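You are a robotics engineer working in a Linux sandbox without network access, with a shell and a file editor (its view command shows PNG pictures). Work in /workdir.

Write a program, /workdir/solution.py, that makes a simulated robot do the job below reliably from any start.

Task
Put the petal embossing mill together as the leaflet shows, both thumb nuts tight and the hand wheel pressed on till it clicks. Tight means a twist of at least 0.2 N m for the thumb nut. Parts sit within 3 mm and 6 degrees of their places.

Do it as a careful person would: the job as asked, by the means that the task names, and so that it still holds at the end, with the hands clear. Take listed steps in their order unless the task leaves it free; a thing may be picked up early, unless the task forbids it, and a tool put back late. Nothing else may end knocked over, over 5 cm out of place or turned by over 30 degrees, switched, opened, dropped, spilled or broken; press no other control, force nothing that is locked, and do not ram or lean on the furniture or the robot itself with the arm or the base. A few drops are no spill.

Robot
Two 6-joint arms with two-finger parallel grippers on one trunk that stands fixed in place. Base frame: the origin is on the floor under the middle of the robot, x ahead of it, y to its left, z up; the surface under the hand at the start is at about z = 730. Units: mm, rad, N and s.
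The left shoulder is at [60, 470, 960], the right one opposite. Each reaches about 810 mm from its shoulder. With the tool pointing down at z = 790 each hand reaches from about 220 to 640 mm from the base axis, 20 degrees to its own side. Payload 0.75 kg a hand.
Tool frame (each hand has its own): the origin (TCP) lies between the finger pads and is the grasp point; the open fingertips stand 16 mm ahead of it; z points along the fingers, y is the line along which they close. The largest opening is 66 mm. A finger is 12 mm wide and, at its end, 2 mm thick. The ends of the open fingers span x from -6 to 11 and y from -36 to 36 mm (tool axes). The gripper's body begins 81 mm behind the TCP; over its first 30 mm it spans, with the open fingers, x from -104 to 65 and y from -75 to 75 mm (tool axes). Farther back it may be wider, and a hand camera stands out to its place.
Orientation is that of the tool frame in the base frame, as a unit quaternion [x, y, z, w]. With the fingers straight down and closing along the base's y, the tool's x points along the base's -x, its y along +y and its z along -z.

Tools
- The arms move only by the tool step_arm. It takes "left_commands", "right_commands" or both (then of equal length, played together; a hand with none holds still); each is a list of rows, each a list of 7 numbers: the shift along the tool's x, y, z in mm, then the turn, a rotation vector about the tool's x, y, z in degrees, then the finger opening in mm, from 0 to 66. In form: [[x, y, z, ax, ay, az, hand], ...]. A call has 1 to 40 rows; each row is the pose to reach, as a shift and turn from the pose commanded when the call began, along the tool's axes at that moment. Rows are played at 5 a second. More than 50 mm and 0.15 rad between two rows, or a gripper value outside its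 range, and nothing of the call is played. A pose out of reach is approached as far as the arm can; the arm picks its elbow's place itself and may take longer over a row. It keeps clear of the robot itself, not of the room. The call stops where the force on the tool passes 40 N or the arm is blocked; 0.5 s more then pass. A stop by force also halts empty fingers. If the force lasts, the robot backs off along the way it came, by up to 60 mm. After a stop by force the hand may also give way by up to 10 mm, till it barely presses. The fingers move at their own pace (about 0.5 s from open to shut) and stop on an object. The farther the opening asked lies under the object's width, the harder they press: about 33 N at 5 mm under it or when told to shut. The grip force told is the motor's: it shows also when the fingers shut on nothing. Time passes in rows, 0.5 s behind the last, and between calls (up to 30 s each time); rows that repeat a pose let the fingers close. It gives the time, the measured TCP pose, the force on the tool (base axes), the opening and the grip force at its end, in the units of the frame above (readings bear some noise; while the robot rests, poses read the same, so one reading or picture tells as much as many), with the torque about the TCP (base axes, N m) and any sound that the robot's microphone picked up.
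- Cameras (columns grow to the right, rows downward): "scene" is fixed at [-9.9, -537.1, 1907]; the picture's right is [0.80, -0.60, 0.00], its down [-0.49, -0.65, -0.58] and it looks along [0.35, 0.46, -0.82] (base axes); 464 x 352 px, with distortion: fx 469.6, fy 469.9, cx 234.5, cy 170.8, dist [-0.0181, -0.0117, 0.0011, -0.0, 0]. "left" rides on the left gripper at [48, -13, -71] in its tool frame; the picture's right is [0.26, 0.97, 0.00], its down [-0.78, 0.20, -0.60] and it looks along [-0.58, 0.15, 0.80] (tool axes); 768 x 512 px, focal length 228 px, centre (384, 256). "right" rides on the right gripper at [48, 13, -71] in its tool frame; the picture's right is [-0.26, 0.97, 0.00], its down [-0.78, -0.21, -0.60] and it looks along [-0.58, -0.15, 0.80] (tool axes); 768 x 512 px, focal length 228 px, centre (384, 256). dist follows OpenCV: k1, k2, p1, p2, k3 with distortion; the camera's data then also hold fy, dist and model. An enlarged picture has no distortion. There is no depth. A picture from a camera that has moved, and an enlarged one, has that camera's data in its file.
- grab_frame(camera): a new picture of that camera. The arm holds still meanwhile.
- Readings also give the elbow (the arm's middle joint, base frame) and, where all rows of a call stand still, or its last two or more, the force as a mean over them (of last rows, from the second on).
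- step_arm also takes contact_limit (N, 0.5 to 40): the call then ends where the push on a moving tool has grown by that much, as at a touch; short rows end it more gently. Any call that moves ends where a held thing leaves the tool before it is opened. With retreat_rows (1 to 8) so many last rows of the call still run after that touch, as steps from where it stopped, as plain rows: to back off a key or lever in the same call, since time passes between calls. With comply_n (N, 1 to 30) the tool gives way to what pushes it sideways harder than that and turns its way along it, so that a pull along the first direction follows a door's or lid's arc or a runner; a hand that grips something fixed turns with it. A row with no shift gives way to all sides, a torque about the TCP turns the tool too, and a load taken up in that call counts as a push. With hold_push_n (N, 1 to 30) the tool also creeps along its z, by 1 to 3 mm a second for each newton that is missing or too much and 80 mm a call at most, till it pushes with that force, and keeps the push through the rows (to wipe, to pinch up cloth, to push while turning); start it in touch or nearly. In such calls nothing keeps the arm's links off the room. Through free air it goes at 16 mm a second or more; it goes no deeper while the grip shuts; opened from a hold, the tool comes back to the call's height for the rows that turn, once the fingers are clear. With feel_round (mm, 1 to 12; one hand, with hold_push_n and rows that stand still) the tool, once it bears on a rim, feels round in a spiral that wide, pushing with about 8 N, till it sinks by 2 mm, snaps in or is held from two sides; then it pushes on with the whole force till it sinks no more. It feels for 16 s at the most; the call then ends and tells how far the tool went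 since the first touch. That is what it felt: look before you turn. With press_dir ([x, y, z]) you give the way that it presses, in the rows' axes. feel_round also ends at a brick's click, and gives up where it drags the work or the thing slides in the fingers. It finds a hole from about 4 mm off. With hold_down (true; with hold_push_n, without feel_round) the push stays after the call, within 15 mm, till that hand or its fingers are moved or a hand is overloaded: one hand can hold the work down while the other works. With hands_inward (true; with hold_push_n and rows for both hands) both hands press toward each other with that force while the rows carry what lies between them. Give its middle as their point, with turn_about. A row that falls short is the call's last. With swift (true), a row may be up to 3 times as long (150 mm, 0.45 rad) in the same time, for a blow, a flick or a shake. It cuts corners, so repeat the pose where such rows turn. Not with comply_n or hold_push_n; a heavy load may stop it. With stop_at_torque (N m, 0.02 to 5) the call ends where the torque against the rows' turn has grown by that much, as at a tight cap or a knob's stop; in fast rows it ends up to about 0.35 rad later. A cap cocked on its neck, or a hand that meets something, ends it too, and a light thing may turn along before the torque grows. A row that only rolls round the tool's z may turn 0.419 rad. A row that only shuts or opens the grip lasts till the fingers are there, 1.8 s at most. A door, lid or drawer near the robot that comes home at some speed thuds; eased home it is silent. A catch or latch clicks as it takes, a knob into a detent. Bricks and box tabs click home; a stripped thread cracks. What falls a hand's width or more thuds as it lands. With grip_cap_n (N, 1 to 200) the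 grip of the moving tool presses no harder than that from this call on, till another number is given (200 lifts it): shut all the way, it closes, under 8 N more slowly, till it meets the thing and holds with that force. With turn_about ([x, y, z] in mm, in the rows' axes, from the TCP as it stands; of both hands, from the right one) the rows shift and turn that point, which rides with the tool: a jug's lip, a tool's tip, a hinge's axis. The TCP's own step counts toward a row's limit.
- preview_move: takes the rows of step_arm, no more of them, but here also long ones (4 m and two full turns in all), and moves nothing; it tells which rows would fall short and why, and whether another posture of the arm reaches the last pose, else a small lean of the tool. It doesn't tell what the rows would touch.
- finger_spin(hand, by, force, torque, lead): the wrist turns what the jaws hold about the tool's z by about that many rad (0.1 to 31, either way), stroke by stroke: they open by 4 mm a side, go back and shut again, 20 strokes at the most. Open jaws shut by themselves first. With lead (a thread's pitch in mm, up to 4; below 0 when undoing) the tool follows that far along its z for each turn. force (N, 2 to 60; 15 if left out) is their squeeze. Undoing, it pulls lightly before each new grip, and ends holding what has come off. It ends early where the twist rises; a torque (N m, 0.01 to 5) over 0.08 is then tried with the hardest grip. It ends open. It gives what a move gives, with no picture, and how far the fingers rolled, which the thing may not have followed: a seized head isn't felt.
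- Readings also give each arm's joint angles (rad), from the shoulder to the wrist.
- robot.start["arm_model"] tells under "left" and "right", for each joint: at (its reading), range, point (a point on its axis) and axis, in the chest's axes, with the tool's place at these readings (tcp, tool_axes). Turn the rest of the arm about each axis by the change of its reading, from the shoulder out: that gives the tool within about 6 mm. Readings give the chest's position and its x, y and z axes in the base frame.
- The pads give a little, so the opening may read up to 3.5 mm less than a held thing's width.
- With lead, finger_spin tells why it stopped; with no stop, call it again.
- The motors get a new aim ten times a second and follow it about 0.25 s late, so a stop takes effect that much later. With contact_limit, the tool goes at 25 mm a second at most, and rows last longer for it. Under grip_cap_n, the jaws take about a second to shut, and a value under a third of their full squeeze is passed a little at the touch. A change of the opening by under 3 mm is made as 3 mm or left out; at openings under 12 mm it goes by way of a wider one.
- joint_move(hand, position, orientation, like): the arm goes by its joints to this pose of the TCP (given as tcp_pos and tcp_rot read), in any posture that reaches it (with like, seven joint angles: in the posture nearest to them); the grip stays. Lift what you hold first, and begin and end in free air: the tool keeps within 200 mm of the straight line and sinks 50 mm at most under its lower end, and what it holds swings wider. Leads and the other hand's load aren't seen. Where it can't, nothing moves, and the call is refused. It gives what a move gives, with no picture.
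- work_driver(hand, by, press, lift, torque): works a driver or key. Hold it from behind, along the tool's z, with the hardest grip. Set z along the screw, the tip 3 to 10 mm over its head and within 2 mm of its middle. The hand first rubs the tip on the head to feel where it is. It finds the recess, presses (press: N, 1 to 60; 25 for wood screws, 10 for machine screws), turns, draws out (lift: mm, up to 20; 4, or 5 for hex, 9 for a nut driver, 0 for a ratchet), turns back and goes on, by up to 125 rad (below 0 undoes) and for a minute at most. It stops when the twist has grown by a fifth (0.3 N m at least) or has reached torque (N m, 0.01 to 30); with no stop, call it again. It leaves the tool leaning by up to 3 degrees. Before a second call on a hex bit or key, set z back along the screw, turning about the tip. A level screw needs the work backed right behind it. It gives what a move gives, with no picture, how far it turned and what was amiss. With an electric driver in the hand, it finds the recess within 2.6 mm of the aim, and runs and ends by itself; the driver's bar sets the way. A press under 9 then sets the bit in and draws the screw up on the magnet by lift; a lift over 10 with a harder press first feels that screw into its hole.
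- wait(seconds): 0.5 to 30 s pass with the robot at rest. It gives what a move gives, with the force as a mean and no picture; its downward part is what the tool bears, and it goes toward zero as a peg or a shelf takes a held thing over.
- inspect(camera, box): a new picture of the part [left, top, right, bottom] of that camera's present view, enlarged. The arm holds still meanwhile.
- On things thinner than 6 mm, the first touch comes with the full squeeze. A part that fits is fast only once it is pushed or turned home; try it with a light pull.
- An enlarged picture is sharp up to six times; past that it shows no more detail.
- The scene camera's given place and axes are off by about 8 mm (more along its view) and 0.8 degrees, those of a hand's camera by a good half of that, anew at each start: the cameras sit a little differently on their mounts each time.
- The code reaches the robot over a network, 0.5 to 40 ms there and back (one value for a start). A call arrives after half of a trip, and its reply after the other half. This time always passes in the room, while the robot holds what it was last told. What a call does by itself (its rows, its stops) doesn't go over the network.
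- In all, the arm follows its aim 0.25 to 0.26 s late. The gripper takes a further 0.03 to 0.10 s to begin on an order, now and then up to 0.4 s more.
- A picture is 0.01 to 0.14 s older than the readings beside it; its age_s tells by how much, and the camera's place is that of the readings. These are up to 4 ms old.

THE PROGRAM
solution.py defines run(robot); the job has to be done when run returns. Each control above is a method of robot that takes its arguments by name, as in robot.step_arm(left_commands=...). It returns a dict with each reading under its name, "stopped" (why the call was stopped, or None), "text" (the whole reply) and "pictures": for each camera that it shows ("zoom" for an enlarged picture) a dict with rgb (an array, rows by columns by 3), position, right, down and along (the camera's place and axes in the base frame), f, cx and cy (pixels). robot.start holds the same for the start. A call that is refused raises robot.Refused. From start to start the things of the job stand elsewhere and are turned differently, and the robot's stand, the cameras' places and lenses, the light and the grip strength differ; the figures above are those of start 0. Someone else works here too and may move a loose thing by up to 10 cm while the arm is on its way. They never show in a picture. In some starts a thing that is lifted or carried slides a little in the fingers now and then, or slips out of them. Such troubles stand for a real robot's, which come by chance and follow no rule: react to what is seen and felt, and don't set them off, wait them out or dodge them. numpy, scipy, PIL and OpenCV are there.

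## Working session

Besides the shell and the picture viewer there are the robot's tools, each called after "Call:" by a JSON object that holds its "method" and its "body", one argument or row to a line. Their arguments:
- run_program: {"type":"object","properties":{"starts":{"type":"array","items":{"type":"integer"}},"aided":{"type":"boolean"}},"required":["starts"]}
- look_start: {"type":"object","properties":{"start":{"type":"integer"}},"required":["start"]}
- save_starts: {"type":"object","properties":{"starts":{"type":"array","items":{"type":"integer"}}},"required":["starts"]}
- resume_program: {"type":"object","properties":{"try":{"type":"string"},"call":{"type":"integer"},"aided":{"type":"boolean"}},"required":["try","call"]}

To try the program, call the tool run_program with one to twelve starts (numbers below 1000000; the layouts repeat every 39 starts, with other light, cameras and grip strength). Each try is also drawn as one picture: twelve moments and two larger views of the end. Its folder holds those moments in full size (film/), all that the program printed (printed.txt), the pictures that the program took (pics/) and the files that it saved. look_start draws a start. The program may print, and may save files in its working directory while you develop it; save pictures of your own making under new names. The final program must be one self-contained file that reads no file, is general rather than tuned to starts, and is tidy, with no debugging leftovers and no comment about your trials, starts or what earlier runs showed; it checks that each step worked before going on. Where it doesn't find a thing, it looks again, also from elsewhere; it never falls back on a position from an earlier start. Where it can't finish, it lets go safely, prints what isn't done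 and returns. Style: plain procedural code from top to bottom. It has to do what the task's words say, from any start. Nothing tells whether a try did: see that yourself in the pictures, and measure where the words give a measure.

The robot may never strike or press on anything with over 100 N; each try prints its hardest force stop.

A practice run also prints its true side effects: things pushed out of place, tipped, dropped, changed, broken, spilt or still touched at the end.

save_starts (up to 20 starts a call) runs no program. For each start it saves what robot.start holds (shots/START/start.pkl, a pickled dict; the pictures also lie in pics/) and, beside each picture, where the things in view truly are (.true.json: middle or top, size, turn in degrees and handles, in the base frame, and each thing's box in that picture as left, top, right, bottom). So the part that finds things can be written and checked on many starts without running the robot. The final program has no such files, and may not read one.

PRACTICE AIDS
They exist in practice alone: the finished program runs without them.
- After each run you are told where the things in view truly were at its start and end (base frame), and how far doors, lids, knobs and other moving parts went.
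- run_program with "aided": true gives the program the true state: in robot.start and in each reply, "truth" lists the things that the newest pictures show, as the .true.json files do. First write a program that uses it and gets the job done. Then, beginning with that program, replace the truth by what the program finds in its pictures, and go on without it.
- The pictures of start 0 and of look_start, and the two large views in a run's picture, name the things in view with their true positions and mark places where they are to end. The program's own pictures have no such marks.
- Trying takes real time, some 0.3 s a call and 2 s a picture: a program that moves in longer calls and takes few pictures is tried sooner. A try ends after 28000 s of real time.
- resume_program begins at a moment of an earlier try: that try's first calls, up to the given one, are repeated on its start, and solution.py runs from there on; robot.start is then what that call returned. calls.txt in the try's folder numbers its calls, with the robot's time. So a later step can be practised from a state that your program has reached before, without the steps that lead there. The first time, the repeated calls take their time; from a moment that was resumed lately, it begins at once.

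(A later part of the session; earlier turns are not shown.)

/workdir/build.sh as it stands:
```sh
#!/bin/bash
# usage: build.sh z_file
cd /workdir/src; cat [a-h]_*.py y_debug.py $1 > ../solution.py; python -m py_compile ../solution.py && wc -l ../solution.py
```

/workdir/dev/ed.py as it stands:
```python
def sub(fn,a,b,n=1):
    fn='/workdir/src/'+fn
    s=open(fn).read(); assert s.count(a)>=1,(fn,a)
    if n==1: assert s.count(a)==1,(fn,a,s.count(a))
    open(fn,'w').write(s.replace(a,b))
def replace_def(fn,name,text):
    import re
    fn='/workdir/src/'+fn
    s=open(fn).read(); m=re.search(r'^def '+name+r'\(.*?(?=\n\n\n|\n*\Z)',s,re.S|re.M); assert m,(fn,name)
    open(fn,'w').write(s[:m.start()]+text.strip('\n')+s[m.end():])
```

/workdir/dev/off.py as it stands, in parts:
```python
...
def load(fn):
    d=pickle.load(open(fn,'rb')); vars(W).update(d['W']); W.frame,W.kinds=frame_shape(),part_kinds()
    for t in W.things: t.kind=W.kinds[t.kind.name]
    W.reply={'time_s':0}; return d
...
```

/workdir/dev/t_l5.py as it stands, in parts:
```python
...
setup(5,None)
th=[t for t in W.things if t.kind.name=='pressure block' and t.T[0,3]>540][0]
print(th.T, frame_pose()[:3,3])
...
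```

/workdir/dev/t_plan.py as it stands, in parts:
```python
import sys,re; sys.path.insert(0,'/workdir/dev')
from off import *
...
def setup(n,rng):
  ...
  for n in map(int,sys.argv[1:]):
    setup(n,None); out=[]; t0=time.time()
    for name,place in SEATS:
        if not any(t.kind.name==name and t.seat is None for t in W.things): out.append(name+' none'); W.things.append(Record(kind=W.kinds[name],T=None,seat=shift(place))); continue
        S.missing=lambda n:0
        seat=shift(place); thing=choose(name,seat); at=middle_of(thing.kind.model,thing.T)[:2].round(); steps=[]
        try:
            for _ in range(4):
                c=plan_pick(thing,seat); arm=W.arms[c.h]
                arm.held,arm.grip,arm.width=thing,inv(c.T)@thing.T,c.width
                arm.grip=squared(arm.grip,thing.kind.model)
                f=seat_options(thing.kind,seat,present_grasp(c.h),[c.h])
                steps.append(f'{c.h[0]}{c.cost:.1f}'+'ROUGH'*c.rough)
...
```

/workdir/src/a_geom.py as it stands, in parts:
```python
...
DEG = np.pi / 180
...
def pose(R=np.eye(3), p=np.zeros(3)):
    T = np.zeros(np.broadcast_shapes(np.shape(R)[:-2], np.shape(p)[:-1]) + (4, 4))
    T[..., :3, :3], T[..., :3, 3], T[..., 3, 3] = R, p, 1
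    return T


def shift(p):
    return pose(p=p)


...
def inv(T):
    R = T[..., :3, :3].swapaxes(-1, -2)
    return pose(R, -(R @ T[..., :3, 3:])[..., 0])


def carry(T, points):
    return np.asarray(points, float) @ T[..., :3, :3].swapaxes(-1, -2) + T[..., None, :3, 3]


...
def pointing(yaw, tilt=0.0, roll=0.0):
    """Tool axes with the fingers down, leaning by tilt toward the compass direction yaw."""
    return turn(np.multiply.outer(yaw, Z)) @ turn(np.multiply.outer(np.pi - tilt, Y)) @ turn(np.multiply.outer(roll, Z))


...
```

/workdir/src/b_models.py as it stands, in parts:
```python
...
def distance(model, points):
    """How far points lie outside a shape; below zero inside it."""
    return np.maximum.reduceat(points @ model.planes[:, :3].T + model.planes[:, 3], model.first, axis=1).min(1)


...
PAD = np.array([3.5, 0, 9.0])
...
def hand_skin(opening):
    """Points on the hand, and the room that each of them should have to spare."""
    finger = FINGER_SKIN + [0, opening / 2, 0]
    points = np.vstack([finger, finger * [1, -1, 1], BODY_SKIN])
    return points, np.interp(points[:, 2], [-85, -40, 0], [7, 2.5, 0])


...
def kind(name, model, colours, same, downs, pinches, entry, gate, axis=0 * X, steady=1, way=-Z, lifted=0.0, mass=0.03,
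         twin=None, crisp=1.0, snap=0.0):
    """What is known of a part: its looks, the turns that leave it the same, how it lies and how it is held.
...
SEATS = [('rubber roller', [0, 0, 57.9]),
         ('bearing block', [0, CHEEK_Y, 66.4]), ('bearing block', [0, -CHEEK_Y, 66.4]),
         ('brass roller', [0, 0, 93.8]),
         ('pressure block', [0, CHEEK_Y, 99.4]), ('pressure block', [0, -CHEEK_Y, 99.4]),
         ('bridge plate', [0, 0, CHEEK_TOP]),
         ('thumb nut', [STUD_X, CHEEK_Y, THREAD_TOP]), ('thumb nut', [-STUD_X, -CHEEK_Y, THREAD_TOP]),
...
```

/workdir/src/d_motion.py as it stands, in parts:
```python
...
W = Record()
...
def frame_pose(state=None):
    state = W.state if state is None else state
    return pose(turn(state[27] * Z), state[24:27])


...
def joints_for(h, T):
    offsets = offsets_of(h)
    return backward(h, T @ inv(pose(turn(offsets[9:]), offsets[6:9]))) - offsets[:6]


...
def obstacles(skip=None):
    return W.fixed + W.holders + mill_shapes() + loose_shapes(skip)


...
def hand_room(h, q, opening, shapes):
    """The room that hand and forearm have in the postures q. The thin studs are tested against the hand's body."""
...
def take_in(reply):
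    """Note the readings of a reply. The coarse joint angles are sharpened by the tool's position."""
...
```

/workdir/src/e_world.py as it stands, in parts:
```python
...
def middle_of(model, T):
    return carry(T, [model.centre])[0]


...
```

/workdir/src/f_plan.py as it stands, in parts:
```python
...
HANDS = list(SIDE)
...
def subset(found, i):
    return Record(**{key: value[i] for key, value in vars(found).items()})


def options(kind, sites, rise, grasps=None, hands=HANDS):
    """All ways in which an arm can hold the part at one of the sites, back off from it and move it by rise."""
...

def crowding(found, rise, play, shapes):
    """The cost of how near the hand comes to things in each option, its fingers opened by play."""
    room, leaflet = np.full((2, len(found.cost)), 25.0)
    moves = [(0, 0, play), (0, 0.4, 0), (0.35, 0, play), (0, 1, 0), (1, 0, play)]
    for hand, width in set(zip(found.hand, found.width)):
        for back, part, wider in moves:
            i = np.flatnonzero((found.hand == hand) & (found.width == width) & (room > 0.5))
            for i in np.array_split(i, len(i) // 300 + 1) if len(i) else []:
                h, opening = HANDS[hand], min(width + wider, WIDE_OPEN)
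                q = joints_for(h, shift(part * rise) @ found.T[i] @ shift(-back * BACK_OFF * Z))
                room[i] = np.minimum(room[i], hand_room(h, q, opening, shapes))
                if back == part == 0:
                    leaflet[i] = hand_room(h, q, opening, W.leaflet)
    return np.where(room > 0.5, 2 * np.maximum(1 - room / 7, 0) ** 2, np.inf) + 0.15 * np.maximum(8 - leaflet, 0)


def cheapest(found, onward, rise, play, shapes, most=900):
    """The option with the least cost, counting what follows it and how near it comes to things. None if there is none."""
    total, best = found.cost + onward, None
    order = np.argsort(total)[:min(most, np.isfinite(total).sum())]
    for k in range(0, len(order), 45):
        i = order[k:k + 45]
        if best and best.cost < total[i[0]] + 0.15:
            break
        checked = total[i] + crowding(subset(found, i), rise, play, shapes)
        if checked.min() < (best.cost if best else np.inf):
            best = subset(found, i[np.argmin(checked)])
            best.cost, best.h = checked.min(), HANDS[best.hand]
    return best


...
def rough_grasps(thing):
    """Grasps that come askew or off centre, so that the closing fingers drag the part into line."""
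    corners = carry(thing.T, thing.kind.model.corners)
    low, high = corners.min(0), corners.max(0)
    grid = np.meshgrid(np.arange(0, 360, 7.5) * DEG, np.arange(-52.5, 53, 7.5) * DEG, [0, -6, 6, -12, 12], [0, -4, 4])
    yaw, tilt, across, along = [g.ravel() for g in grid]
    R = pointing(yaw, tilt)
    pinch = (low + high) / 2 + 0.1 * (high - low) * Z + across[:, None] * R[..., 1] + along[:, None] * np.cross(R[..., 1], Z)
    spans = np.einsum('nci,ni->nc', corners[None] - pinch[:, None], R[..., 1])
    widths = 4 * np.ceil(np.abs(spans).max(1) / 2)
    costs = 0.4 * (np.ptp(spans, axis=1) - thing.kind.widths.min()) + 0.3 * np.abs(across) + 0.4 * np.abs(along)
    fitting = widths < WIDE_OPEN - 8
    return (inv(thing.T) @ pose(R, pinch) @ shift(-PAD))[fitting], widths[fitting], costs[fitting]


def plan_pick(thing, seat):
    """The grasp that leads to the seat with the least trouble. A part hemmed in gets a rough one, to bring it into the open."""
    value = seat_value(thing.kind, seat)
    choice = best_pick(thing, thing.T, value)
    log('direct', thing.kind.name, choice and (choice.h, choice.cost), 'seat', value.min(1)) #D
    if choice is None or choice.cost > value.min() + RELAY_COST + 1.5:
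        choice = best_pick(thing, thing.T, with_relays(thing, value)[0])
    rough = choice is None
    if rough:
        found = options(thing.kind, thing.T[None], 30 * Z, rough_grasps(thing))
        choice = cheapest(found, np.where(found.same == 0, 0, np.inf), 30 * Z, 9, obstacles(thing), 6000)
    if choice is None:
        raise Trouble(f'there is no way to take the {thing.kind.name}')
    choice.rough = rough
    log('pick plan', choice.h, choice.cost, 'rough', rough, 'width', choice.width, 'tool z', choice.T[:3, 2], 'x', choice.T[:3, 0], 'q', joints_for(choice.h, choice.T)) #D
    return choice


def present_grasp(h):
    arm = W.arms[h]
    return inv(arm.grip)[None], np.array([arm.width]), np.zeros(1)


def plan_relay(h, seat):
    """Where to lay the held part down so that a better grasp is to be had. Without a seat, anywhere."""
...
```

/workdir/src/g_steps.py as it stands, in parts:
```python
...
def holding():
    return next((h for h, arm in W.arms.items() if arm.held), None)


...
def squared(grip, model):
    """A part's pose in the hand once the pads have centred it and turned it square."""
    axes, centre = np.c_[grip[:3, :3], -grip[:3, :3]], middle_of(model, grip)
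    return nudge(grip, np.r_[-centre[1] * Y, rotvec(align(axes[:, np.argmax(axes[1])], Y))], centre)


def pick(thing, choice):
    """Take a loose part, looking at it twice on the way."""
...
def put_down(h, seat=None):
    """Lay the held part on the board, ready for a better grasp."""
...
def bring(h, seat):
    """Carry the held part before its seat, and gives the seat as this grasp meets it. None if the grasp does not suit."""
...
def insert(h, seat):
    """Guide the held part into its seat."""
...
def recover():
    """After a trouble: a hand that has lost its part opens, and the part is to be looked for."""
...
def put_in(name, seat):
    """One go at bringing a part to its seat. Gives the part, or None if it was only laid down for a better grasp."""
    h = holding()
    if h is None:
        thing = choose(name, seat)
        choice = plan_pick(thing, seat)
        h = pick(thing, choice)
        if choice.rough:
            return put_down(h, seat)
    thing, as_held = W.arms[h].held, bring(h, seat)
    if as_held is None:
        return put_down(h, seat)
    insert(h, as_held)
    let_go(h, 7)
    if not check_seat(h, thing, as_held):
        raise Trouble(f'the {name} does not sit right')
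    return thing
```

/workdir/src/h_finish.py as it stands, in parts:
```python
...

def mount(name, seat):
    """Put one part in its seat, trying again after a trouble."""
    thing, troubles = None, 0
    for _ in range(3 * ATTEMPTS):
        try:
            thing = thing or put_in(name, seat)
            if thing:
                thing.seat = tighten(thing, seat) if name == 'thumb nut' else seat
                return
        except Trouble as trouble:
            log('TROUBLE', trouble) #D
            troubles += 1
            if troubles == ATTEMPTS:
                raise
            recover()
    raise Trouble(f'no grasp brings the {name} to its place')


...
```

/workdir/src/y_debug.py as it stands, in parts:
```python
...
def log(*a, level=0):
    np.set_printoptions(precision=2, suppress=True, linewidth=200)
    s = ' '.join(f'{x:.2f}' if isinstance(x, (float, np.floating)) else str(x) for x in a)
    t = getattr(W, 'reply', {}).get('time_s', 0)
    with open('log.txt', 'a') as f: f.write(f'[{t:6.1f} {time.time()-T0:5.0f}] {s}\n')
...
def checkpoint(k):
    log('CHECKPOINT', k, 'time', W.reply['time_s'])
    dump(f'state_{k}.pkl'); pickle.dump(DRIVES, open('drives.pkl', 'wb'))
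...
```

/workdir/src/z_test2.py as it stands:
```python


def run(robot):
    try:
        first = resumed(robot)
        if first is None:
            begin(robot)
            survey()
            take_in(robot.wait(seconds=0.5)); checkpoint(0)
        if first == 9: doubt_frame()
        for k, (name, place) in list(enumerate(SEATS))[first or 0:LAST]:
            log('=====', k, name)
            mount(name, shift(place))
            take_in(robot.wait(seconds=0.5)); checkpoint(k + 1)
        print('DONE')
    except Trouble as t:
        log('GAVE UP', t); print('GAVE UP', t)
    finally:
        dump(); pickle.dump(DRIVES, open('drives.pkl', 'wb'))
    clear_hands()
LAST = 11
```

```bash
cd /workdir; cat > /tmp/e3.py <<'EOF'
import sys; sys.path.insert(0,'/workdir/dev')
from ed import *
sub('f_plan.py','[0, -6, 6, -12, 12], [0, -4, 4])','[0, -6, 6, -12, 12, -16, 16], [0, -4, 4, -8, 8])')
EOF
python /tmp/e3.py; ./build.sh z_test2.py; cd dev; python - <<'EOF'
from t_plan import *
S.log=lambda *a,**k:None
setup(5,None)
th=[t for t in W.things if t.kind.name=='pressure block' and t.T[0,3]>540][0]
G=rough_grasps(th)
found=options(th.kind,th.T[None],30*Z,G)
print(len(G[0]),len(found.cost))
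f=subset(found,found.same==0)
t0=time.time()
rooms=np.zeros((5,len(f.cost)))
for hand,width in set(zip(f.hand,f.width)):
    i=np.flatnonzero((f.hand==hand)&(f.width==width)); h=HANDS[hand]
    for k,(back,part,wider) in enumerate([(0, 0, 9), (0, 0.4, 0), (0.35, 0, 9), (0, 1, 0), (1, 0, 9)]):
        q=joints_for(h,shift(part*30*Z)@f.T[i]@shift(-back*50*Z))
        rooms[k,i]=hand_room(h,q,min(66,width+wider),obstacles(th))
        if k==0: i=i[rooms[0,i]>-3]
        if not len(i): break
print(time.time()-t0)
rank=np.argsort(np.argsort(f.cost))
for i in np.argsort(-rooms.min(0))[:12]: print(rooms[:,i],f.hand[i],f.width[i],f.cost[i].round(1),rank[i],f.T[i,:3,2],f.T[i,:3,0],(inv(f.T[i])@middle_of(th.kind.model,th.T).tolist().__add__([1]))[:3])
EOF
cat /tmp/p1.txt
```

```text
1975 ../solution.py
15300 3706
2.818362236022949
[-1.44 -1.44 -0.47  4.71  2.53] 0 52.0 6.6 1495 [ 0.19 -0.33 -0.92] [ 0.46 -0.8   0.38] [ 6.58 12.   12.01]
[-1.51 -1.51 -1.01  3.63  1.48] 0 32.0 5.2 757 [ 0.15 -0.35 -0.92] [ 0.35 -0.85  0.38] [ 2.89 -0.   10.48]
[ 1.09  1.63 -1.71  4.86 -2.31] 0 44.0 6.8 1554 [ 0.15 -0.35 -0.92] [ 0.35 -0.85  0.38] [ 6.58  6.   12.01]
[-2.96  0.56 -2.79  1.24  4.58] 0 52.0 6.4 1398 [ 0.19 -0.33 -0.92] [ 0.46 -0.8   0.38] [ 2.89 12.   10.48]
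[-3.02  0.    0.    0.    0.  ] 0 52.0 5.5 937 [ 0.25 -0.43 -0.87] [ 0.43 -0.75  0.5 ] [-0.76 12.    8.39]
[-3.27  0.    0.    0.    0.  ] 0 44.0 5.5 891 [ 0.19 -0.46 -0.87] [ 0.33 -0.8   0.5 ] [-0.76  6.    8.39]
[-3.4  0.   0.   0.   0. ] 0 52.0 7.5 1770 [ 0.19 -0.33 -0.92] [-0.46  0.8  -0.38] [ -3.28 -12.    13.54]
[-1.53 -1.53 -3.44 -1.53 -0.83] 0 52.0 7.4 1749 [ 0.19 -0.33 -0.92] [-0.46  0.8  -0.38] [  0.42 -12.    12.01]
[-3.44  0.    0.    0.    0.  ] 0 52.0 7.0 1632 [ 0.19 -0.33 -0.92] [ 0.46 -0.8   0.38] [10.28 12.   13.54]
[-3.67  0.    0.    0.    0.  ] 0 52.0 5.7 1039 [ 0.25 -0.43 -0.87] [-0.43  0.75 -0.5 ] [  7.76 -12.     8.39]
[-3.79  0.    0.    0.    0.  ] 0 32.0 5.4 880 [ 0.15 -0.35 -0.92] [ 0.35 -0.85  0.38] [ 6.58 -0.   12.01]
[-4.19  0.    0.    0.    0.  ] 0 32.0 5.4 865 [ 0.19 -0.46 -0.87] [ 0.33 -0.8   0.5 ] [-4.23  0.    6.39]
```

```bash
cd /workdir; cat > /tmp/e3.py <<'EOF'
import sys; sys.path.insert(0,'/workdir/dev')
from ed import *
sub('f_plan.py','def crowding(found, rise, play, shapes):','def crowding(found, rise, play, shapes, tightest=0.5):')
sub('f_plan.py','(found.width == width) & (room > 0.5))','(found.width == width) & (room > tightest))')
sub('f_plan.py','''    return np.where(room > 0.5, 2 * np.maximum(1 - room / 7, 0) ** 2, np.inf) + 0.15 * np.maximum(8 - leaflet, 0)''',
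'''    cost = 2 * np.maximum(1 - room / 7, 0) ** 2 + 2 * np.maximum(-room, 0) + 0.15 * np.maximum(8 - leaflet, 0)
    return np.where(room > tightest, cost, np.inf)''')
sub('f_plan.py','def cheapest(found, onward, rise, play, shapes, most=900):','def cheapest(found, onward, rise, play, shapes, most=900, tightest=0.5):')
sub('f_plan.py','crowding(subset(found, i), rise, play, shapes)','crowding(subset(found, i), rise, play, shapes, tightest)')
sub('f_plan.py','obstacles(thing), 6000)','obstacles(thing), 6000, -4.5)')
EOF
python /tmp/e3.py; ./build.sh z_test2.py; python dev/t_plan.py 5 2>&1 | grep -v arccos; cat /tmp/p1.txt
```

```text
1976 ../solution.py
5 [460.  30.] 38s rubb:l1.0,>0.3/21d | bear:l0.9,>0.6/23d | bear:r0.9,>0.6/23d | bras:r1.6,>0.8/37d | pres:l1.4,>1.0/8d | pres:FAIL there is no way to take the pressure block at [554.  29.] tilt 0 | brid:l0.5,>0.3/22d | thum:l0.8,>0.1/7d | thum:r0.9,>0.3/15d | hand:r0.4,>0.2/21d | feed:r2.8,>1.4/15d
```

```bash
cd /workdir/dev; cat > t_l5.py <<'EOF'
from t_plan import *
S.log=lambda *a,**k:None
setup(5,None)
th=[t for t in W.things if t.kind.name=='pressure block' and t.T[0,3]>540][0]
for name,place in SEATS[:5]:
    t=[t for t in W.things if t.kind.name==name and t.seat is None and t is not th][0]; t.seat=shift(place)
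G=rough_grasps(th)
found=options(th.kind,th.T[None],30*Z,G)
f=subset(found,found.same==0)
rooms=np.full((5,len(f.cost)),-99.)
for hand,width in set(zip(f.hand,f.width)):
    i=np.flatnonzero((f.hand==hand)&(f.width==width)); h=HANDS[hand]
    for k,(back,part,wider) in enumerate([(0, 0, 9), (0, 0.4, 0), (0.35, 0, 9), (0, 1, 0), (1, 0, 9)]):
        q=joints_for(h,shift(part*30*Z)@f.T[i]@shift(-back*50*Z))
        rooms[k,i]=hand_room(h,q,min(66,width+wider),obstacles(th))
        if k==0: i=i[rooms[0,i]>-12]
        if not len(i): break
for i in np.argsort(-rooms.min(0))[:10]:
    h=HANDS[f.hand[i]]; pts,sp=hand_skin(min(66,f.width[i]+9)); P=carry(f.T[i],pts)
    d=np.array([distance(m,carry(inv(U),P))-sp for m,U in obstacles(th)]); o,j=np.unravel_index(d.argmin(),d.shape)
    print(rooms[:,i],h,f.width[i],f.cost[i].round(1),f.T[i,:3,2],f.T[i,:3,0],'hit',o,pts[j],carry(inv(frame_pose()),P[j:j+1])[0])
EOF
python t_l5.py; cat /tmp/p1.txt
```

```text
[-5.95 -5.73 -7.29 -1.09 -7.41] left 56.0 8.4 [ 0.15 -0.35 -0.92] [ 0.35 -0.85  0.38] hit 10 [-22.   75.  -96.5] [ 8.27 41.35 97.31]
[-8.04 -7.16 -6.98 -6.93 -4.08] left 36.0 6.2 [ 0.09 -0.7  -0.71] [-0.09  0.7  -0.71] hit 10 [-22. -75. -81.] [14.73 26.5  91.27]
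[-8.1  -8.1  -8.1  -7.64 -7.43] left 56.0 7.4 [ 0.18 -0.68 -0.71] [-0.18  0.68 -0.71] hit 9 [  14.  -75. -112.] [11.15 64.78 87.74]
[-8.29 -8.29 -7.92 -7.83 -4.79] left 56.0 6.3 [ 0.18 -0.68 -0.71] [-0.18  0.68 -0.71] hit 9 [  -4.  -75. -112.] [ 11.34  64.08 100.46]
[-8.34 -7.84 -7.48 -7.84  4.63] left 36.0 5.5 [-0.   -0.71 -0.71] [ 0.    0.71 -0.71] hit 9 [ -22.  -75. -112.] [ 19.    66.53 113.19]
[-8.56 -8.4  -7.79 -7.68 -0.12] left 36.0 5.2 [ 0.09 -0.7  -0.71] [-0.09  0.7  -0.71] hit 10 [-22. -75. -81.] [14.21 30.46 91.27]
[-8.96 -8.96 -9.14 -9.04 -6.98] left 56.0 6.5 [ 0.18 -0.68 -0.71] [-0.18  0.68 -0.71] hit 9 [ 14.  -75.  -96.5] [12.95 58.06 76.78]
[-9.32 -9.25 -8.96 -8.87 -6.13] left 56.0 5.6 [ 0.18 -0.68 -0.71] [-0.18  0.68 -0.71] hit 9 [  -4.  -75. -112.] [ 12.37  60.22 100.46]
[-9.5  -9.49 -8.1  -7.75 -4.04] left 48.0 6.4 [ 0.09 -0.7  -0.71] [-0.09  0.7  -0.71] hit 9 [  -4.  -75. -112.] [ 15.64  65.6  100.46]
[-7.88 -7.79 -7.17 -7.41 -9.59] left 36.0 5.5 [ 0.08 -0.6  -0.79] [ 0.1  -0.79  0.61] hit 12 [ -4.   75.  -96.5] [11.   54.82 88.73]
```

```bash
cd /workdir; cat > /tmp/e3.py <<'EOF'
import sys; sys.path.insert(0,'/workdir/dev')
from ed import *
sub('f_plan.py','''def present_grasp(h):''','''def hemmed_in(thing, step):
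    """Whether the mill, built up to a step, would leave no proper grasp on a part."""
    mill = [(W.frame, frame_pose())] + [(W.kinds[name].model, frame_pose() @ shift(place)) for name, place in SEATS[:step]]
    return cheapest(options(thing.kind, thing.T[None], 30 * Z), 0, 30 * Z, 12, W.fixed + W.holders + mill) is None


def present_grasp(h):''')
sub('h_finish.py','''def mount(name, seat):''','''def make_room():
    """Before the mill grows, bring the parts that it would hem in out into the open."""
    for step, (name, place) in enumerate(SEATS):
        for thing in [t for t in W.things if t.kind.name == name and not t.kind.lifted]:
            try:
                if not holding() and hemmed_in(thing, step):
                    log('hemmed in', name, thing.T[:3, 3]) #D
                    put_down(pick(thing, plan_pick(thing, shift(place))), shift(place))
            except Trouble as trouble:
                log('TROUBLE', trouble) #D
                recover()


def mount(name, seat):''')
sub('g_steps.py','''    thing, as_held = W.arms[h].held, bring(h, seat)
''','''    if W.arms[h].held.kind.name != name:
        return put_down(h)
    thing, as_held = W.arms[h].held, bring(h, seat)
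''')
sub('z_test2.py','''            take_in(robot.wait(seconds=0.5)); checkpoint(0)
''','''            take_in(robot.wait(seconds=0.5)); checkpoint(0)
        if not first:
            make_room()
''')
s=open('/workdir/dev/t_plan.py').read()
s=s.replace("""    setup(n,None); out=[]; t0=time.time()
""","""    setup(n,None); out=[]; t0=time.time()
    for k,(name,place) in enumerate(SEATS):
        for thing in [t for t in W.things if t.kind.name==name and not t.kind.lifted]:
            if hemmed_in(thing,k):
                try:
                    c=plan_pick(thing,shift(place)); arm=W.arms[c.h]
                    arm.held,arm.grip,arm.width=thing,squared(inv(c.T)@thing.T,thing.kind.model),c.width
                    r=plan_relay(c.h,shift(place)); thing.T=shift(-3*Z)@r.T@arm.grip; arm.held=None
                    out.append(f'OUT {name[:4]} {c.h[0]}{c.cost:.1f} {c.rough} to {thing.T[:2,3].round()}')
                except Trouble as t: out.append(f'OUT FAIL {t}')
""")
open('/workdir/dev/t_plan.py','w').write(s)
EOF
python /tmp/e3.py; ./build.sh z_test2.py; python dev/t_plan.py 5 0 4 2>&1 | grep -v arccos; cat /tmp/p1.txt
```

```text
1999 ../solution.py
5 [460.  30.] 44s OUT pres l11.2 True to [410. 270.] | rubb:l1.0,>0.3/21d | bear:l0.9,>0.6/23d | bear:r0.9,>0.6/23d | bras:r1.6,>0.8/37d | pres:l1.2,>1.0/7d | pres:l3.2,>2.2/38d | brid:l0.5,>0.3/22d | thum:l0.8,>0.1/7d | thum:r0.9,>0.3/15d | hand:r0.4,>0.2/21d | feed:r2.8,>1.4/15d
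0 [560.  30.] 21s OUT pres r5.0 True to [ 402. -134.] | rubb:l2.2,>1.5/33d | bear:l7.2,l1.2,>0.8/30d | bear:r2.1,>1.4/45d | bras:r5.5,>4.4/60d | pres:l2.6,>1.9/22d | pres:r2.0,>1.5/60d | brid:l3.3,>2.1/45d | thum:l1.4,>0.5/30d | thum:r1.4,>0.6/30d | hand:r0.6,>0.3/33d | feed:l0.8,>0.5/30d
4 [410. 180.] 61s OUT pres l4.7 True to [360. 492.] | rubb:l0.7,>0.1/17d | bear:l0.6,>0.4/8d | bear:l0.5,>0.4/8d | bras:l1.9,>0.3/33d | pres:l8.7,l2.5,>2.4/68d | pres:r4.2,l1.2,>0.8/nand | brid:l0.2,>0.1/nand | thum:l1.1,>0.1/22d | thum:l0.5,>0.0/nand | hand:r0.6,>0.4/33d | feed:l4.1,>0.8/45d
```

```bash
cd /workdir; ps aux | grep t_plan | head -3; cat /tmp/p1.txt; (timeout 500 python -u dev/t_plan.py 6 7 8 9 12 13  2>/dev/null > /tmp/p3.txt & timeout 500 python -u dev/t_plan.py 14 15 16 17 18 19 2>/dev/null > /tmp/p2.txt; wait); cat /tmp/p3.txt /tmp/p2.txt
```

```text
agent     6860  0.0  0.0   7696  3180 ?        S    13:32   0:00 timeout 560 python dev/t_plan.py 6 7 8 9 12 13 14 15 16 17 18 19
agent     6978  0.0  0.0   4320  2660 ?        S    13:37   0:00 grep t_plan
6 [460.  30.] 51s rubb:l1.0,>0.3/21d | bear:l1.6,>0.6/23d | bear:r0.8,>0.6/23d | bras:r1.6,>0.8/37d | pres:l1.4,>1.0/8d | pres:r2.0,>1.5/15d | brid:l0.5,>0.3/22d | thum:l1.5,>0.4/30d | thum:r0.9,>0.3/15d | hand:r0.4,>0.2/21d | feed:r0.7,>0.5/30d
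7 [460.  30.] 31s rubb:l1.0,>0.3/21d | bear:l0.5,>0.4/8d | bear:r0.9,>0.6/23d | bras:r1.6,>0.8/37d | pres:l1.3,>1.0/8d | pres:r2.4,>1.5/15d | brid:l0.5,>0.3/22d | thum:l0.8,>0.3/8d | thum:r0.9,>0.1/15d | hand:r0.4,>0.2/21d | feed:l0.5,>0.2/15d
8 [410.  30.] 41s rubb:l0.8,>0.3/17d | bear:l0.6,>0.4/8d | bear:r0.6,>0.5/8d | bras:r1.2,>0.4/27d | pres:l1.1,>0.8/0d | pres:r5.8,r1.4,>1.1/8d | brid:l0.3,>0.2/7d | thum:l1.6,>0.5/38d | thum:r0.9,>0.1/15d | hand:r0.4,>0.1/21d | feed:r0.5,>0.4/15d
9 [460.  30.] 30s rubb:l1.0,>0.3/21d | bear:l0.8,>0.5/15d | bear:r0.9,>0.6/23d | bras:r1.6,>0.8/37d | pres:l2.6,>1.6/37d | pres:r2.2,>1.5/15d | brid:l0.5,>0.3/22d | thum:l0.8,>0.3/7d | thum:r0.9,>0.1/15d | hand:r0.4,>0.2/21d | feed:r0.6,>0.5/30d
12 [410.  80.] 41s rubb:l1.1,>0.4/21d | bear:l0.6,>0.5/0d | bear:l0.7,>0.5/15d | bras:r1.9,>1.0/41d | pres:l1.8,>1.4/22d | pres:l1.9,>1.4/8d | brid:l0.2,>0.1/nand | thum:l0.8,>0.0/8d | thum:r1.2,>0.1/23d | hand:r0.5,>0.1/15d | feed:r1.8,>1.1/45d
13 [510.  30.] 26s rubb:l1.1,>0.4/21d | bear:l0.8,>0.6/15d | bearing block none | bras:r2.4,>1.6/41d | pres:l1.9,>1.3/15d | pres:r6.7,r2.4,>1.6/37d | brid:l1.0,>0.5/37d | thum:l1.1,>0.5/15d | thum:l1.5,>0.6/38d | hand:r0.4,>0.2/21d | feed:r1.2,>0.8/38d
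14 [510.  30.] 65s OUT FAIL there is no way to take the feed table | rubb:l1.3,>0.4/21d | bear:l0.6,>0.6/15d | bear:l4.0,>2.3/52d | bras:r2.4,>1.6/41d | pres:l1.6,>1.3/15d | pres:r13.3,r8.7,r1.9,>1.9/75d | brid:l1.0,>0.5/37d | thum:r3.9,l1.2,>0.2/23d | thum:r1.1,>0.4/22d | hand:r0.4,>0.2/21d | feed:FAIL there is no way to take the feed table at [608.  77.] tilt 0
15 [460.  30.] 32s rubb:l1.0,>0.3/21d | bear:l0.7,>0.5/15d | bear:r1.1,>1.0/15d | bras:r1.6,>0.8/37d | pres:l1.4,>1.0/8d | pres:r2.0,>1.5/15d | brid:l0.5,>0.3/22d | thum:l1.3,>0.3/22d | thum:r0.9,>0.1/15d | hand:r0.4,>0.2/21d | feed:r0.8,>0.5/30d
16 [410. 130.] 53s OUT pres l4.6 True to [360. -30.] | rubb:l0.7,>0.1/17d | bear:l0.4,>0.4/7d | bear:l0.9,>0.6/23d | bras:r3.6,>2.7/47d | pres:l1.7,>0.9/8d | pres:l1.5,>1.0/8d | brid:l0.2,>0.1/nand | thum:l0.4,>0.0/0d | thum:r1.4,>0.5/30d | hand:r0.4,>0.1/21d | feed:r3.4,l0.4,>0.2/15d
17 [460.  30.] 33s rubb:l1.0,>0.3/21d | bear:l0.7,>0.4/8d | bear:r0.7,>0.6/23d | bras:r1.6,>0.8/37d | pres:l1.7,>1.2/15d | pres:r1.9,>1.4/22d | brid:l0.5,>0.3/22d | thum:l0.8,>0.1/8d | thum:r0.9,>0.3/15d | hand:r0.4,>0.2/21d | feed:l0.4,>0.2/15d
18 [510.  80.] 59s OUT FAIL there is no way to take the thumb nut | OUT FAIL there is no way to take the thumb nut | OUT FAIL there is no way to take the feed table | rubb:l1.0,>0.3/21d | bear:l0.6,>0.4/8d | bear:r7.7,l2.1,>1.2/45d | bras:r5.2,l2.0,>0.7/33d | pres:l1.4,>1.0/8d | pres:r5.5,>3.3/38d | brid:l0.6,>0.4/22d | thum:FAIL there is no way to take the thumb nut at [299. 237.] tilt 42 | thum:l1.3,>0.3/23d | hand:r0.5,>0.3/33d | feed:FAIL there is no way to take the feed table at [629.  57.] tilt 0
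19 [510. 180.] 15s rubb:l0.7,>0.2/17d | bear:l1.5,>0.5/8d | bear:l0.6,>0.5/15d | bras:l4.2,>1.3/47d | pres:l1.0,>0.8/0d | pres:l2.7,>1.2/15d | brid:l0.3,>0.1/nand | thum:l0.4,>0.0/0d | thum:l0.9,>0.1/15d | hand:r1.5,>1.2/49d | feed:r4.2,l0.4,>0.1/15d
```

```bash
cd /workdir/dev; cat > t_l14.py <<'EOF'
from t_plan import *
S.log=lambda *a,**k:None
for n,name,x in ((14,'feed table',600),(18,'feed table',600),(18,'thumb nut',0)):
    setup(n,None)
    th=[t for t in W.things if t.kind.name==name and t.T[0,3]>x and (x or t.T[0,3]<320)][0]
    print(n,name,th.T[:3,3],np.arctan2(th.T[1,0],th.T[0,0])/DEG,frame_pose()[:3,3])
    for lab,G in (('proper',(th.kind.grasps,th.kind.widths,th.kind.costs)),('rough',rough_grasps(th))):
        f=options(th.kind,th.T[None],30*Z,G)
        if lab=='rough': f=subset(f,f.same==0)
        print(lab,len(G[0]),len(f.cost))
        if not len(f.cost): continue
        rooms=np.full((5,len(f.cost)),-99.)
        for hand,width in set(zip(f.hand,f.width)):
            i=np.flatnonzero((f.hand==hand)&(f.width==width)); h=HANDS[hand]
            for k,(back,part,wider) in enumerate([(0, 0, 9), (0, 0.4, 0), (0.35, 0, 9), (0, 1, 0), (1, 0, 9)]):
                q=joints_for(h,shift(part*30*Z)@f.T[i]@shift(-back*50*Z))
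                rooms[k,i]=hand_room(h,q,min(66,width+wider),obstacles(th))
                if k==0: i=i[rooms[0,i]>-22]
                if not len(i): break
        for i in np.argsort(-rooms.min(0))[:4]:
            h=HANDS[f.hand[i]]; pts,sp=hand_skin(min(66,f.width[i]+9)); P=carry(f.T[i],pts)
            d=np.array([distance(m,carry(inv(U),P))-sp for m,U in obstacles(th)]); o,j=np.unravel_index(d.argmin(),d.shape)
            print(rooms[:,i],h,f.width[i],f.cost[i].round(1),f.T[i,:3,2],f.T[i,:3,0],'hit',o,pts[j],carry(inv(frame_pose()),P[j:j+1])[0])
EOF
python t_l14.py; python - <<'EOF'
import json
for n in (14,18):
    for t in json.load(open(f'/workdir/shots/{n}/pics/000_scene.true.json'))['things']:
        if t['name'] in('feed table','thumb nut'): print(n,t)
EOF
```

```text
14 feed table [608.  77. 739.] 169.0 [510.  30. 739.]
proper 288 37
[-7.44 -4.07 -5.62 -5.93 -4.56] left 58 3.9 [ 0.49 -0.1  -0.87] [-0.85  0.17 -0.5 ] hit 9 [  32.    0. -112.] [ 24.2   61.35 128.04]
[-11.64 -11.64  -9.83 -11.26  -3.3 ] left 58 1.4 [ 0.85 -0.17 -0.5 ] [-0.49  0.1  -0.87] hit 9 [ -4.  -0. -81.] [15.35 63.06 89.  ]
[-10.96 -11.92  -8.4  -11.14  -2.4 ] left 58 1.1 [ 0.78 -0.15 -0.61] [ 0.6  -0.12  0.79] hit 9 [-108.    8.  -94.] [-60.19  69.6   11.74]
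[-12.02 -12.02  -9.57 -11.14  -5.32] left 58 1.1 [ 0.78 -0.15 -0.61] [-0.6   0.12 -0.79] hit 9 [ -4.  -0. -81.] [22.58 61.66 98.24]
rough 300 0
18 feed table [629.  57. 739.] 161.0 [510.  80. 739.]
proper 288 28
[-5.43 -4.68 -5.85 -4.53 -2.15] left 58 3.7 [ 0.58 -0.2  -0.79] [ 0.75 -0.26  0.61] hit 9 [-22.   75.  -96.5] [ 24.18 -69.67 105.68]
[-6.98 -5.23 -4.85 -2.67 -0.51] left 58 3.9 [ 0.47 -0.16 -0.87] [ 0.82 -0.28  0.5 ] hit 9 [-22.   75.  -96.5] [ 14.37 -66.29 116.12]
[-8.09 -8.09 -8.15 -4.12 -6.07] left 58 1.8 [ 0.67 -0.23 -0.71] [ 0.67 -0.23  0.71] hit 9 [-22.   75.  -96.5] [ 16.45 -67.01  94.07]
[-8.47 -8.47 -4.48 -3.06 -4.36] left 58 1.5 [ 0.58 -0.2  -0.79] [ 0.75 -0.26  0.61] hit 9 [-22.  75. -81.] [ 14.2  -66.23  93.38]
rough 300 0
18 thumb nut [299. 237. 723.] -158.99999999999997 [510.  80. 739.]
proper 96 486
[-3.2   2.42  5.45 17.8  25.  ] left 26.4 0.1 [ 0.  0. -1.] [-0.93 -0.36 -0.  ] hit 2 [ 9.05 17.57 15.7 ] [-222.47  171.42  -12.2 ]
[-3.2   2.42  5.45 17.8  25.  ] left 26.4 0.1 [ 0.  0. -1.] [-0.93 -0.36 -0.  ] hit 2 [ 9.05 17.57 15.7 ] [-222.47  171.42  -12.2 ]
[-3.2   4.23  5.6  17.8  25.  ] left 26.4 0.1 [ 0.  0. -1.] [-0.99 -0.1  -0.  ] hit 2 [  9.05 -18.72  15.7 ] [-214.56  137.8   -12.2 ]
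[-3.2   4.23  5.6  17.8  25.  ] left 26.4 0.1 [ 0.  0. -1.] [-0.99 -0.1  -0.  ] hit 2 [  9.05 -18.72  15.7 ] [-214.56  137.8   -12.2 ]
rough 18000 12141
[-4.7 -1.7  3.8 16.3 25. ] left 28.0 0.0 [ 0. -0. -1.] [-0.26  0.97 -0.  ] hit 2 [ 9.05 18.37 15.7 ] [-194.69  167.11  -13.7 ]
[-4.7   0.13  3.8  16.3  25.  ] left 28.0 0.2 [-0. -0. -1.] [ 0.92  0.38 -0.  ] hit 2 [ 9.05 18.37 15.7 ] [-198.85  142.15  -13.7 ]
[-4.7 -1.7  3.8 16.3 25. ] left 28.0 1.8 [-0. -0. -1.] [ 0.87  0.5  -0.  ] hit 2 [ 9.05 18.37 15.7 ] [-190.08  147.86  -13.7 ]
[-4.7 -1.7  3.8 16.3 25. ] left 52.0 2.0 [-0. -0. -1.] [ 0.87  0.5  -0.  ] hit 2 [ 9.05 30.37 15.7 ] [-185.01  123.08  -13.7 ]
14 {'name': 'feed table', 'centre': [608.0, 77.0, 761.0], 'size': [58.0, 50.0, 44.0], 'yaw': 79.0, 'tilt': 0, 'foot_top_z': [739.0, 783.0], 'box': [271, 168, 287, 183]}
14 {'name': 'thumb nut', 'centre': [341.0, -147.0, 746.0], 'size': [27.0, 27.0, 15.0], 'yaw': 127.0, 'tilt': 0, 'foot_top_z': [739.0, 754.0], 'box': [216, 226, 225, 233]}
14 {'name': 'thumb nut', 'centre': [508.0, -135.0, 746.0], 'size': [27.0, 27.0, 15.0], 'yaw': -147.0, 'tilt': 0, 'foot_top_z': [739.0, 754.0], 'box': [264, 217, 273, 223]}
18 {'name': 'feed table', 'centre': [629.0, 57.0, 761.0], 'size': [58.0, 50.0, 44.0], 'yaw': 71.0, 'tilt': 0, 'foot_top_z': [739.0, 783.0], 'box': [307, 161, 329, 183]}
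18 {'name': 'thumb nut', 'centre': [299.0, 237.0, 740.0], 'size': [27.0, 27.0, 15.0], 'yaw': 111.0, 'tilt': 42, 'foot_top_z': [723.0, 758.0], 'box': [176, 153, 184, 163]}
18 {'name': 'thumb nut', 'centre': [344.0, -19.0, 746.0], 'size': [27.0, 27.0, 15.0], 'yaw': 47.0, 'tilt': 0, 'foot_top_z': [739.0, 754.0], 'box': [210, 214, 221, 226]}
```

Call:
{"method": "look_start", "body": {
  "start": 18
}}

```text
time_s: 0.0
left_tcp_pos: [413.0, 285.6, 1045.6]
left_tcp_rot: [-0.001, 1.0, 0.003, -0.005]
left_ft_force: [-0.2, -0.4, -0.3]
left_wrist_torque: [-0.02, -0.04, 0.0]
left_opening: 66.0
left_finger_force: 0.1
left_joint angles: [0.482, 0.14, 0.0, 1.442, 0.002, 1.573, 0.482]
left_elbow: [149.2, 422.9, 1249.2]
right_tcp_pos: [349.3, -55.3, 1002.7]
right_tcp_rot: [-0.001, 1.0, -0.006, -0.004]
right_ft_force: [0.2, 1.7, 1.0]
right_wrist_torque: [0.02, -0.06, -0.01]
right_opening: 66.0
right_finger_force: 0.0
right_joint angles: [0.962, 0.557, 0.0, 0.949, 0.0, 1.651, 0.958]
right_elbow: [179.9, -297.9, 1182.9]
chest position: [0.0, -0.0, 959.8]
chest axes: [[1.0, 0.0004, 0.0], [-0.0004, 1.0, 0.0], [0.0, 0.0, 1.0]]
pictures: runs/028_start18/pics/000_scene.png, runs/028_start18/pics/000_right.png, runs/028_start18/pics/000_left.png
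```

View /workdir/runs/028_start18/pics/000_left.png

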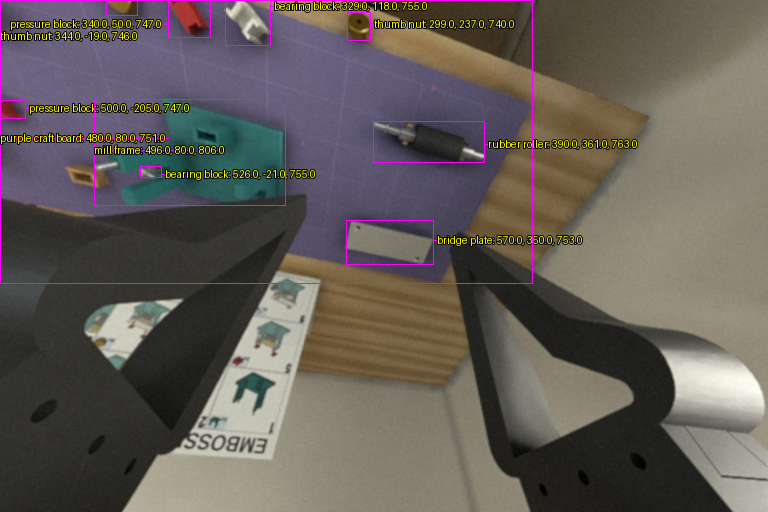

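View /workdir/runs/028_start18/pics/000_scene.png

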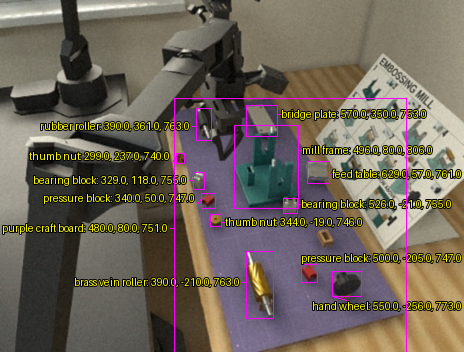

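```bash
cd /workdir/dev; cat > t_l14.py <<'EOF'
from t_plan import *
S.log=lambda *a,**k:None
def walls(th):
    out=[]
    m=th.kind.model
    for x in (-20,0,20):
      for s in (1,-1):
        p=carry(th.T,[[x,s*27.9,41]])[0]; ax=th.T[:3,1]; base=np.arctan2(ax[1],ax[0])-np.pi/2
        grid=np.meshgrid(np.r_[np.arange(-45,46,7.5),np.arange(135,226,7.5)]*DEG,np.arange(-67.5,68,7.5)*DEG,[0,-8,8])
        yaw,tilt,ac=[g.ravel() for g in grid]
        R=pointing(base+yaw,tilt); G=inv(th.T)@pose(R,p+ac[:,None]*R[...,1])@shift(-PAD)
        w=np.full(len(G),np.inf)
        for width in (44,36,28,20,12):
            pts,sp=hand_skin(width+5); k=pts[:,2]>-45
            room=(distance(m,carry(G,pts[k]).reshape(-1,3)).reshape(len(G),-1)-sp[k]).min(1)
            w[(room>1)&(width>2*np.abs(ac)+4)]=width
        k=np.isfinite(w); out.append((G[k],w[k],(np.abs(np.sin(yaw))*5+np.abs(ac)*0.2)[k]))
    return [np.concatenate(c) for c in zip(*out)]
for n,name,x in ((14,'feed table',600),(18,'feed table',600)):
    setup(n,None)
    th=[t for t in W.things if t.kind.name==name and t.T[0,3]>x and (x or t.T[0,3]<320)][0]
    print(n,name,th.T[:3,3],np.arctan2(th.T[1,0],th.T[0,0])/DEG,frame_pose()[:3,3])
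    for lab,G in (('rough',walls(th)),):
        f=options(th.kind,th.T[None],30*Z,G)
        if lab=='rough': f=subset(f,f.same==0)
        print(lab,len(G[0]),len(f.cost))
        if not len(f.cost): continue
        rooms=np.full((5,len(f.cost)),-99.)
        for hand,width in set(zip(f.hand,f.width)):
            i=np.flatnonzero((f.hand==hand)&(f.width==width)); h=HANDS[hand]
            for k,(back,part,wider) in enumerate([(0, 0, 9), (0, 0.4, 0), (0.35, 0, 9), (0, 1, 0), (1, 0, 9)]):
                q=joints_for(h,shift(part*30*Z)@f.T[i]@shift(-back*50*Z))
                rooms[k,i]=hand_room(h,q,min(66,width+wider),obstacles(th))
                if k==0: i=i[rooms[0,i]>-22]
                if not len(i): break
        for i in list(np.argsort(-rooms.min(0))[:5])+list(np.argsort(f.cost+100*(rooms.min(0)<3))[:6]):
            h=HANDS[f.hand[i]]
            print(rooms[:,i],h,f.width[i],f.cost[i].round(1),f.T[i,:3,2],f.T[i,:3,0],'y',(inv(th.T)@f.T[i])[:3,1],'pinch',(inv(th.T)@f.T[i]@shift(PAD))[:3,3])
EOF
python t_l14.py
```

```text
14 feed table [608.  77. 739.] 169.0 [510.  30. 739.]
rough 1284 169
[ 5.43  9.7   6.7  10.13 25.  ] left 28.0 2.9 [ 0.48 -0.72 -0.5 ] [-0.28  0.41 -0.87] y [-0.71 -0.71 -0.  ] pinch [ 20.  -27.9  41. ]
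[ 5.39  9.12 13.98  9.12 25.  ] left 20.0 2.7 [ 0.44 -0.66 -0.61] [-0.34  0.5  -0.79] y [-0.71 -0.71 -0.  ] pinch [ 20.  -27.9  41. ]
[ 5.39  9.12 13.98  9.12 25.  ] left 36.0 3.5 [ 0.44 -0.66 -0.61] [-0.34  0.5  -0.79] y [-0.71 -0.71 -0.  ] pinch [ 14.34 -33.56  41.  ]
[ 3.98  9.7   6.73 10.13 25.  ] left 44.0 3.7 [ 0.48 -0.72 -0.5 ] [-0.28  0.41 -0.87] y [-0.71 -0.71 -0.  ] pinch [ 14.34 -33.56  41.  ]
[ 3.65  7.24  7.26  8.88 15.14] left 36.0 3.2 [ 0.4  -0.59 -0.71] [ 0.4  -0.59  0.71] y [0.71 0.71 0.  ] pinch [ 14.34 -33.56  41.  ]
[ 3.17  5.68  6.78  6.66 17.71] left 28.0 2.4 [ 0.4  -0.59 -0.71] [-0.4   0.59 -0.71] y [-0.71 -0.71 -0.  ] pinch [ 20.  -27.9  41. ]
[ 3.65  7.24  7.26  8.88 15.14] left 20.0 2.4 [ 0.4  -0.59 -0.71] [ 0.4  -0.59  0.71] y [0.71 0.71 0.  ] pinch [ 20.  -27.9  41. ]
[ 5.39  9.12 13.98  9.12 25.  ] left 20.0 2.7 [ 0.44 -0.66 -0.61] [-0.34  0.5  -0.79] y [-0.71 -0.71 -0.  ] pinch [ 20.  -27.9  41. ]
[ 5.43  9.7   6.7  10.13 25.  ] left 28.0 2.9 [ 0.48 -0.72 -0.5 ] [-0.28  0.41 -0.87] y [-0.71 -0.71 -0.  ] pinch [ 20.  -27.9  41. ]
[ 3.04  4.27  7.02 10.18 15.14] left 36.0 3.0 [ 0.34 -0.5  -0.79] [-0.44  0.66 -0.61] y [-0.71 -0.71 -0.  ] pinch [ 14.34 -33.56  41.  ]
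[ 3.17  5.68  6.78  6.66 17.71] left 44.0 3.2 [ 0.4  -0.59 -0.71] [-0.4   0.59 -0.71] y [-0.71 -0.71 -0.  ] pinch [ 14.34 -33.56  41.  ]
18 feed table [629.  57. 739.] 161.0 [510.  80. 739.]
rough 1284 111
[ 1.48  6.28  1.45 11.52  1.87] left 28.0 3.0 [ 0.28 -0.42 -0.87] [ 0.48 -0.72  0.5 ] y [0.61 0.79 0.  ] pinch [ 20.  -27.9  41. ]
[ 1.01  6.32  0.03 13.49  1.87] left 44.0 4.2 [ 0.28 -0.42 -0.87] [ 0.48 -0.72  0.5 ] y [0.61 0.79 0.  ] pinch [ 15.13 -34.25  41.  ]
[-1.66 -1.66 -1.55  0.75 -1.02] left 28.0 3.5 [ 0.28 -0.42 -0.87] [-0.48  0.72 -0.5 ] y [-0.61 -0.79 -0.  ] pinch [ 20.  -27.9  41. ]
[-2.13  2.   -2.13 11.7   4.65] left 44.0 5.7 [ 0.22 -0.45 -0.87] [ 0.38 -0.78  0.5 ] y [0.71 0.71 0.  ] pinch [ 14.34 -33.56  41.  ]
[-2.52 -0.8  -0.12  8.38  1.82] left 36.0 3.6 [ 0.28 -0.42 -0.87] [ 0.48 -0.72  0.5 ] y [0.61 0.79 0.  ] pinch [ 24.87 -21.55  41.  ]
[-12.87  -6.72  -8.87  -5.59  -3.51] left 44.0 1.3 [ 0.46 -0.4  -0.79] [-0.59  0.53 -0.61] y [-0.38 -0.92 -0.  ] pinch [ 20.  -27.9  41. ]
[-15.35 -13.85  -6.05  -5.55  -4.28] left 44.0 1.6 [ 0.46 -0.4  -0.79] [ 0.59 -0.53  0.61] y [0.38 0.92 0.  ] pinch [ 20.  -27.9  41. ]
[ -9.75  -9.75 -11.7   -7.58 -10.7 ] left 36.0 1.7 [ 0.4  -0.46 -0.79] [-0.52  0.6  -0.61] y [-0.5  -0.87 -0.  ] pinch [ 20.  -27.9  41. ]
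[-4.61 -3.94 -8.7  -1.06 -7.7 ] left 36.0 1.8 [ 0.4  -0.46 -0.79] [ 0.52 -0.6   0.61] y [0.5  0.87 0.  ] pinch [ 20.  -27.9  41. ]
[-10.4  -10.4  -10.76  -9.83 -11.9 ] left 36.0 1.9 [ 0.46 -0.53 -0.71] [-0.46  0.53 -0.71] y [-0.5  -0.87 -0.  ] pinch [ 20.  -27.9  41. ]
[ -9.86  -6.1  -10.46  -4.94 -11.9 ] left 36.0 2.0 [ 0.46 -0.53 -0.71] [ 0.46 -0.53  0.71] y [0.5  0.87 0.  ] pinch [ 20.  -27.9  41. ]
```

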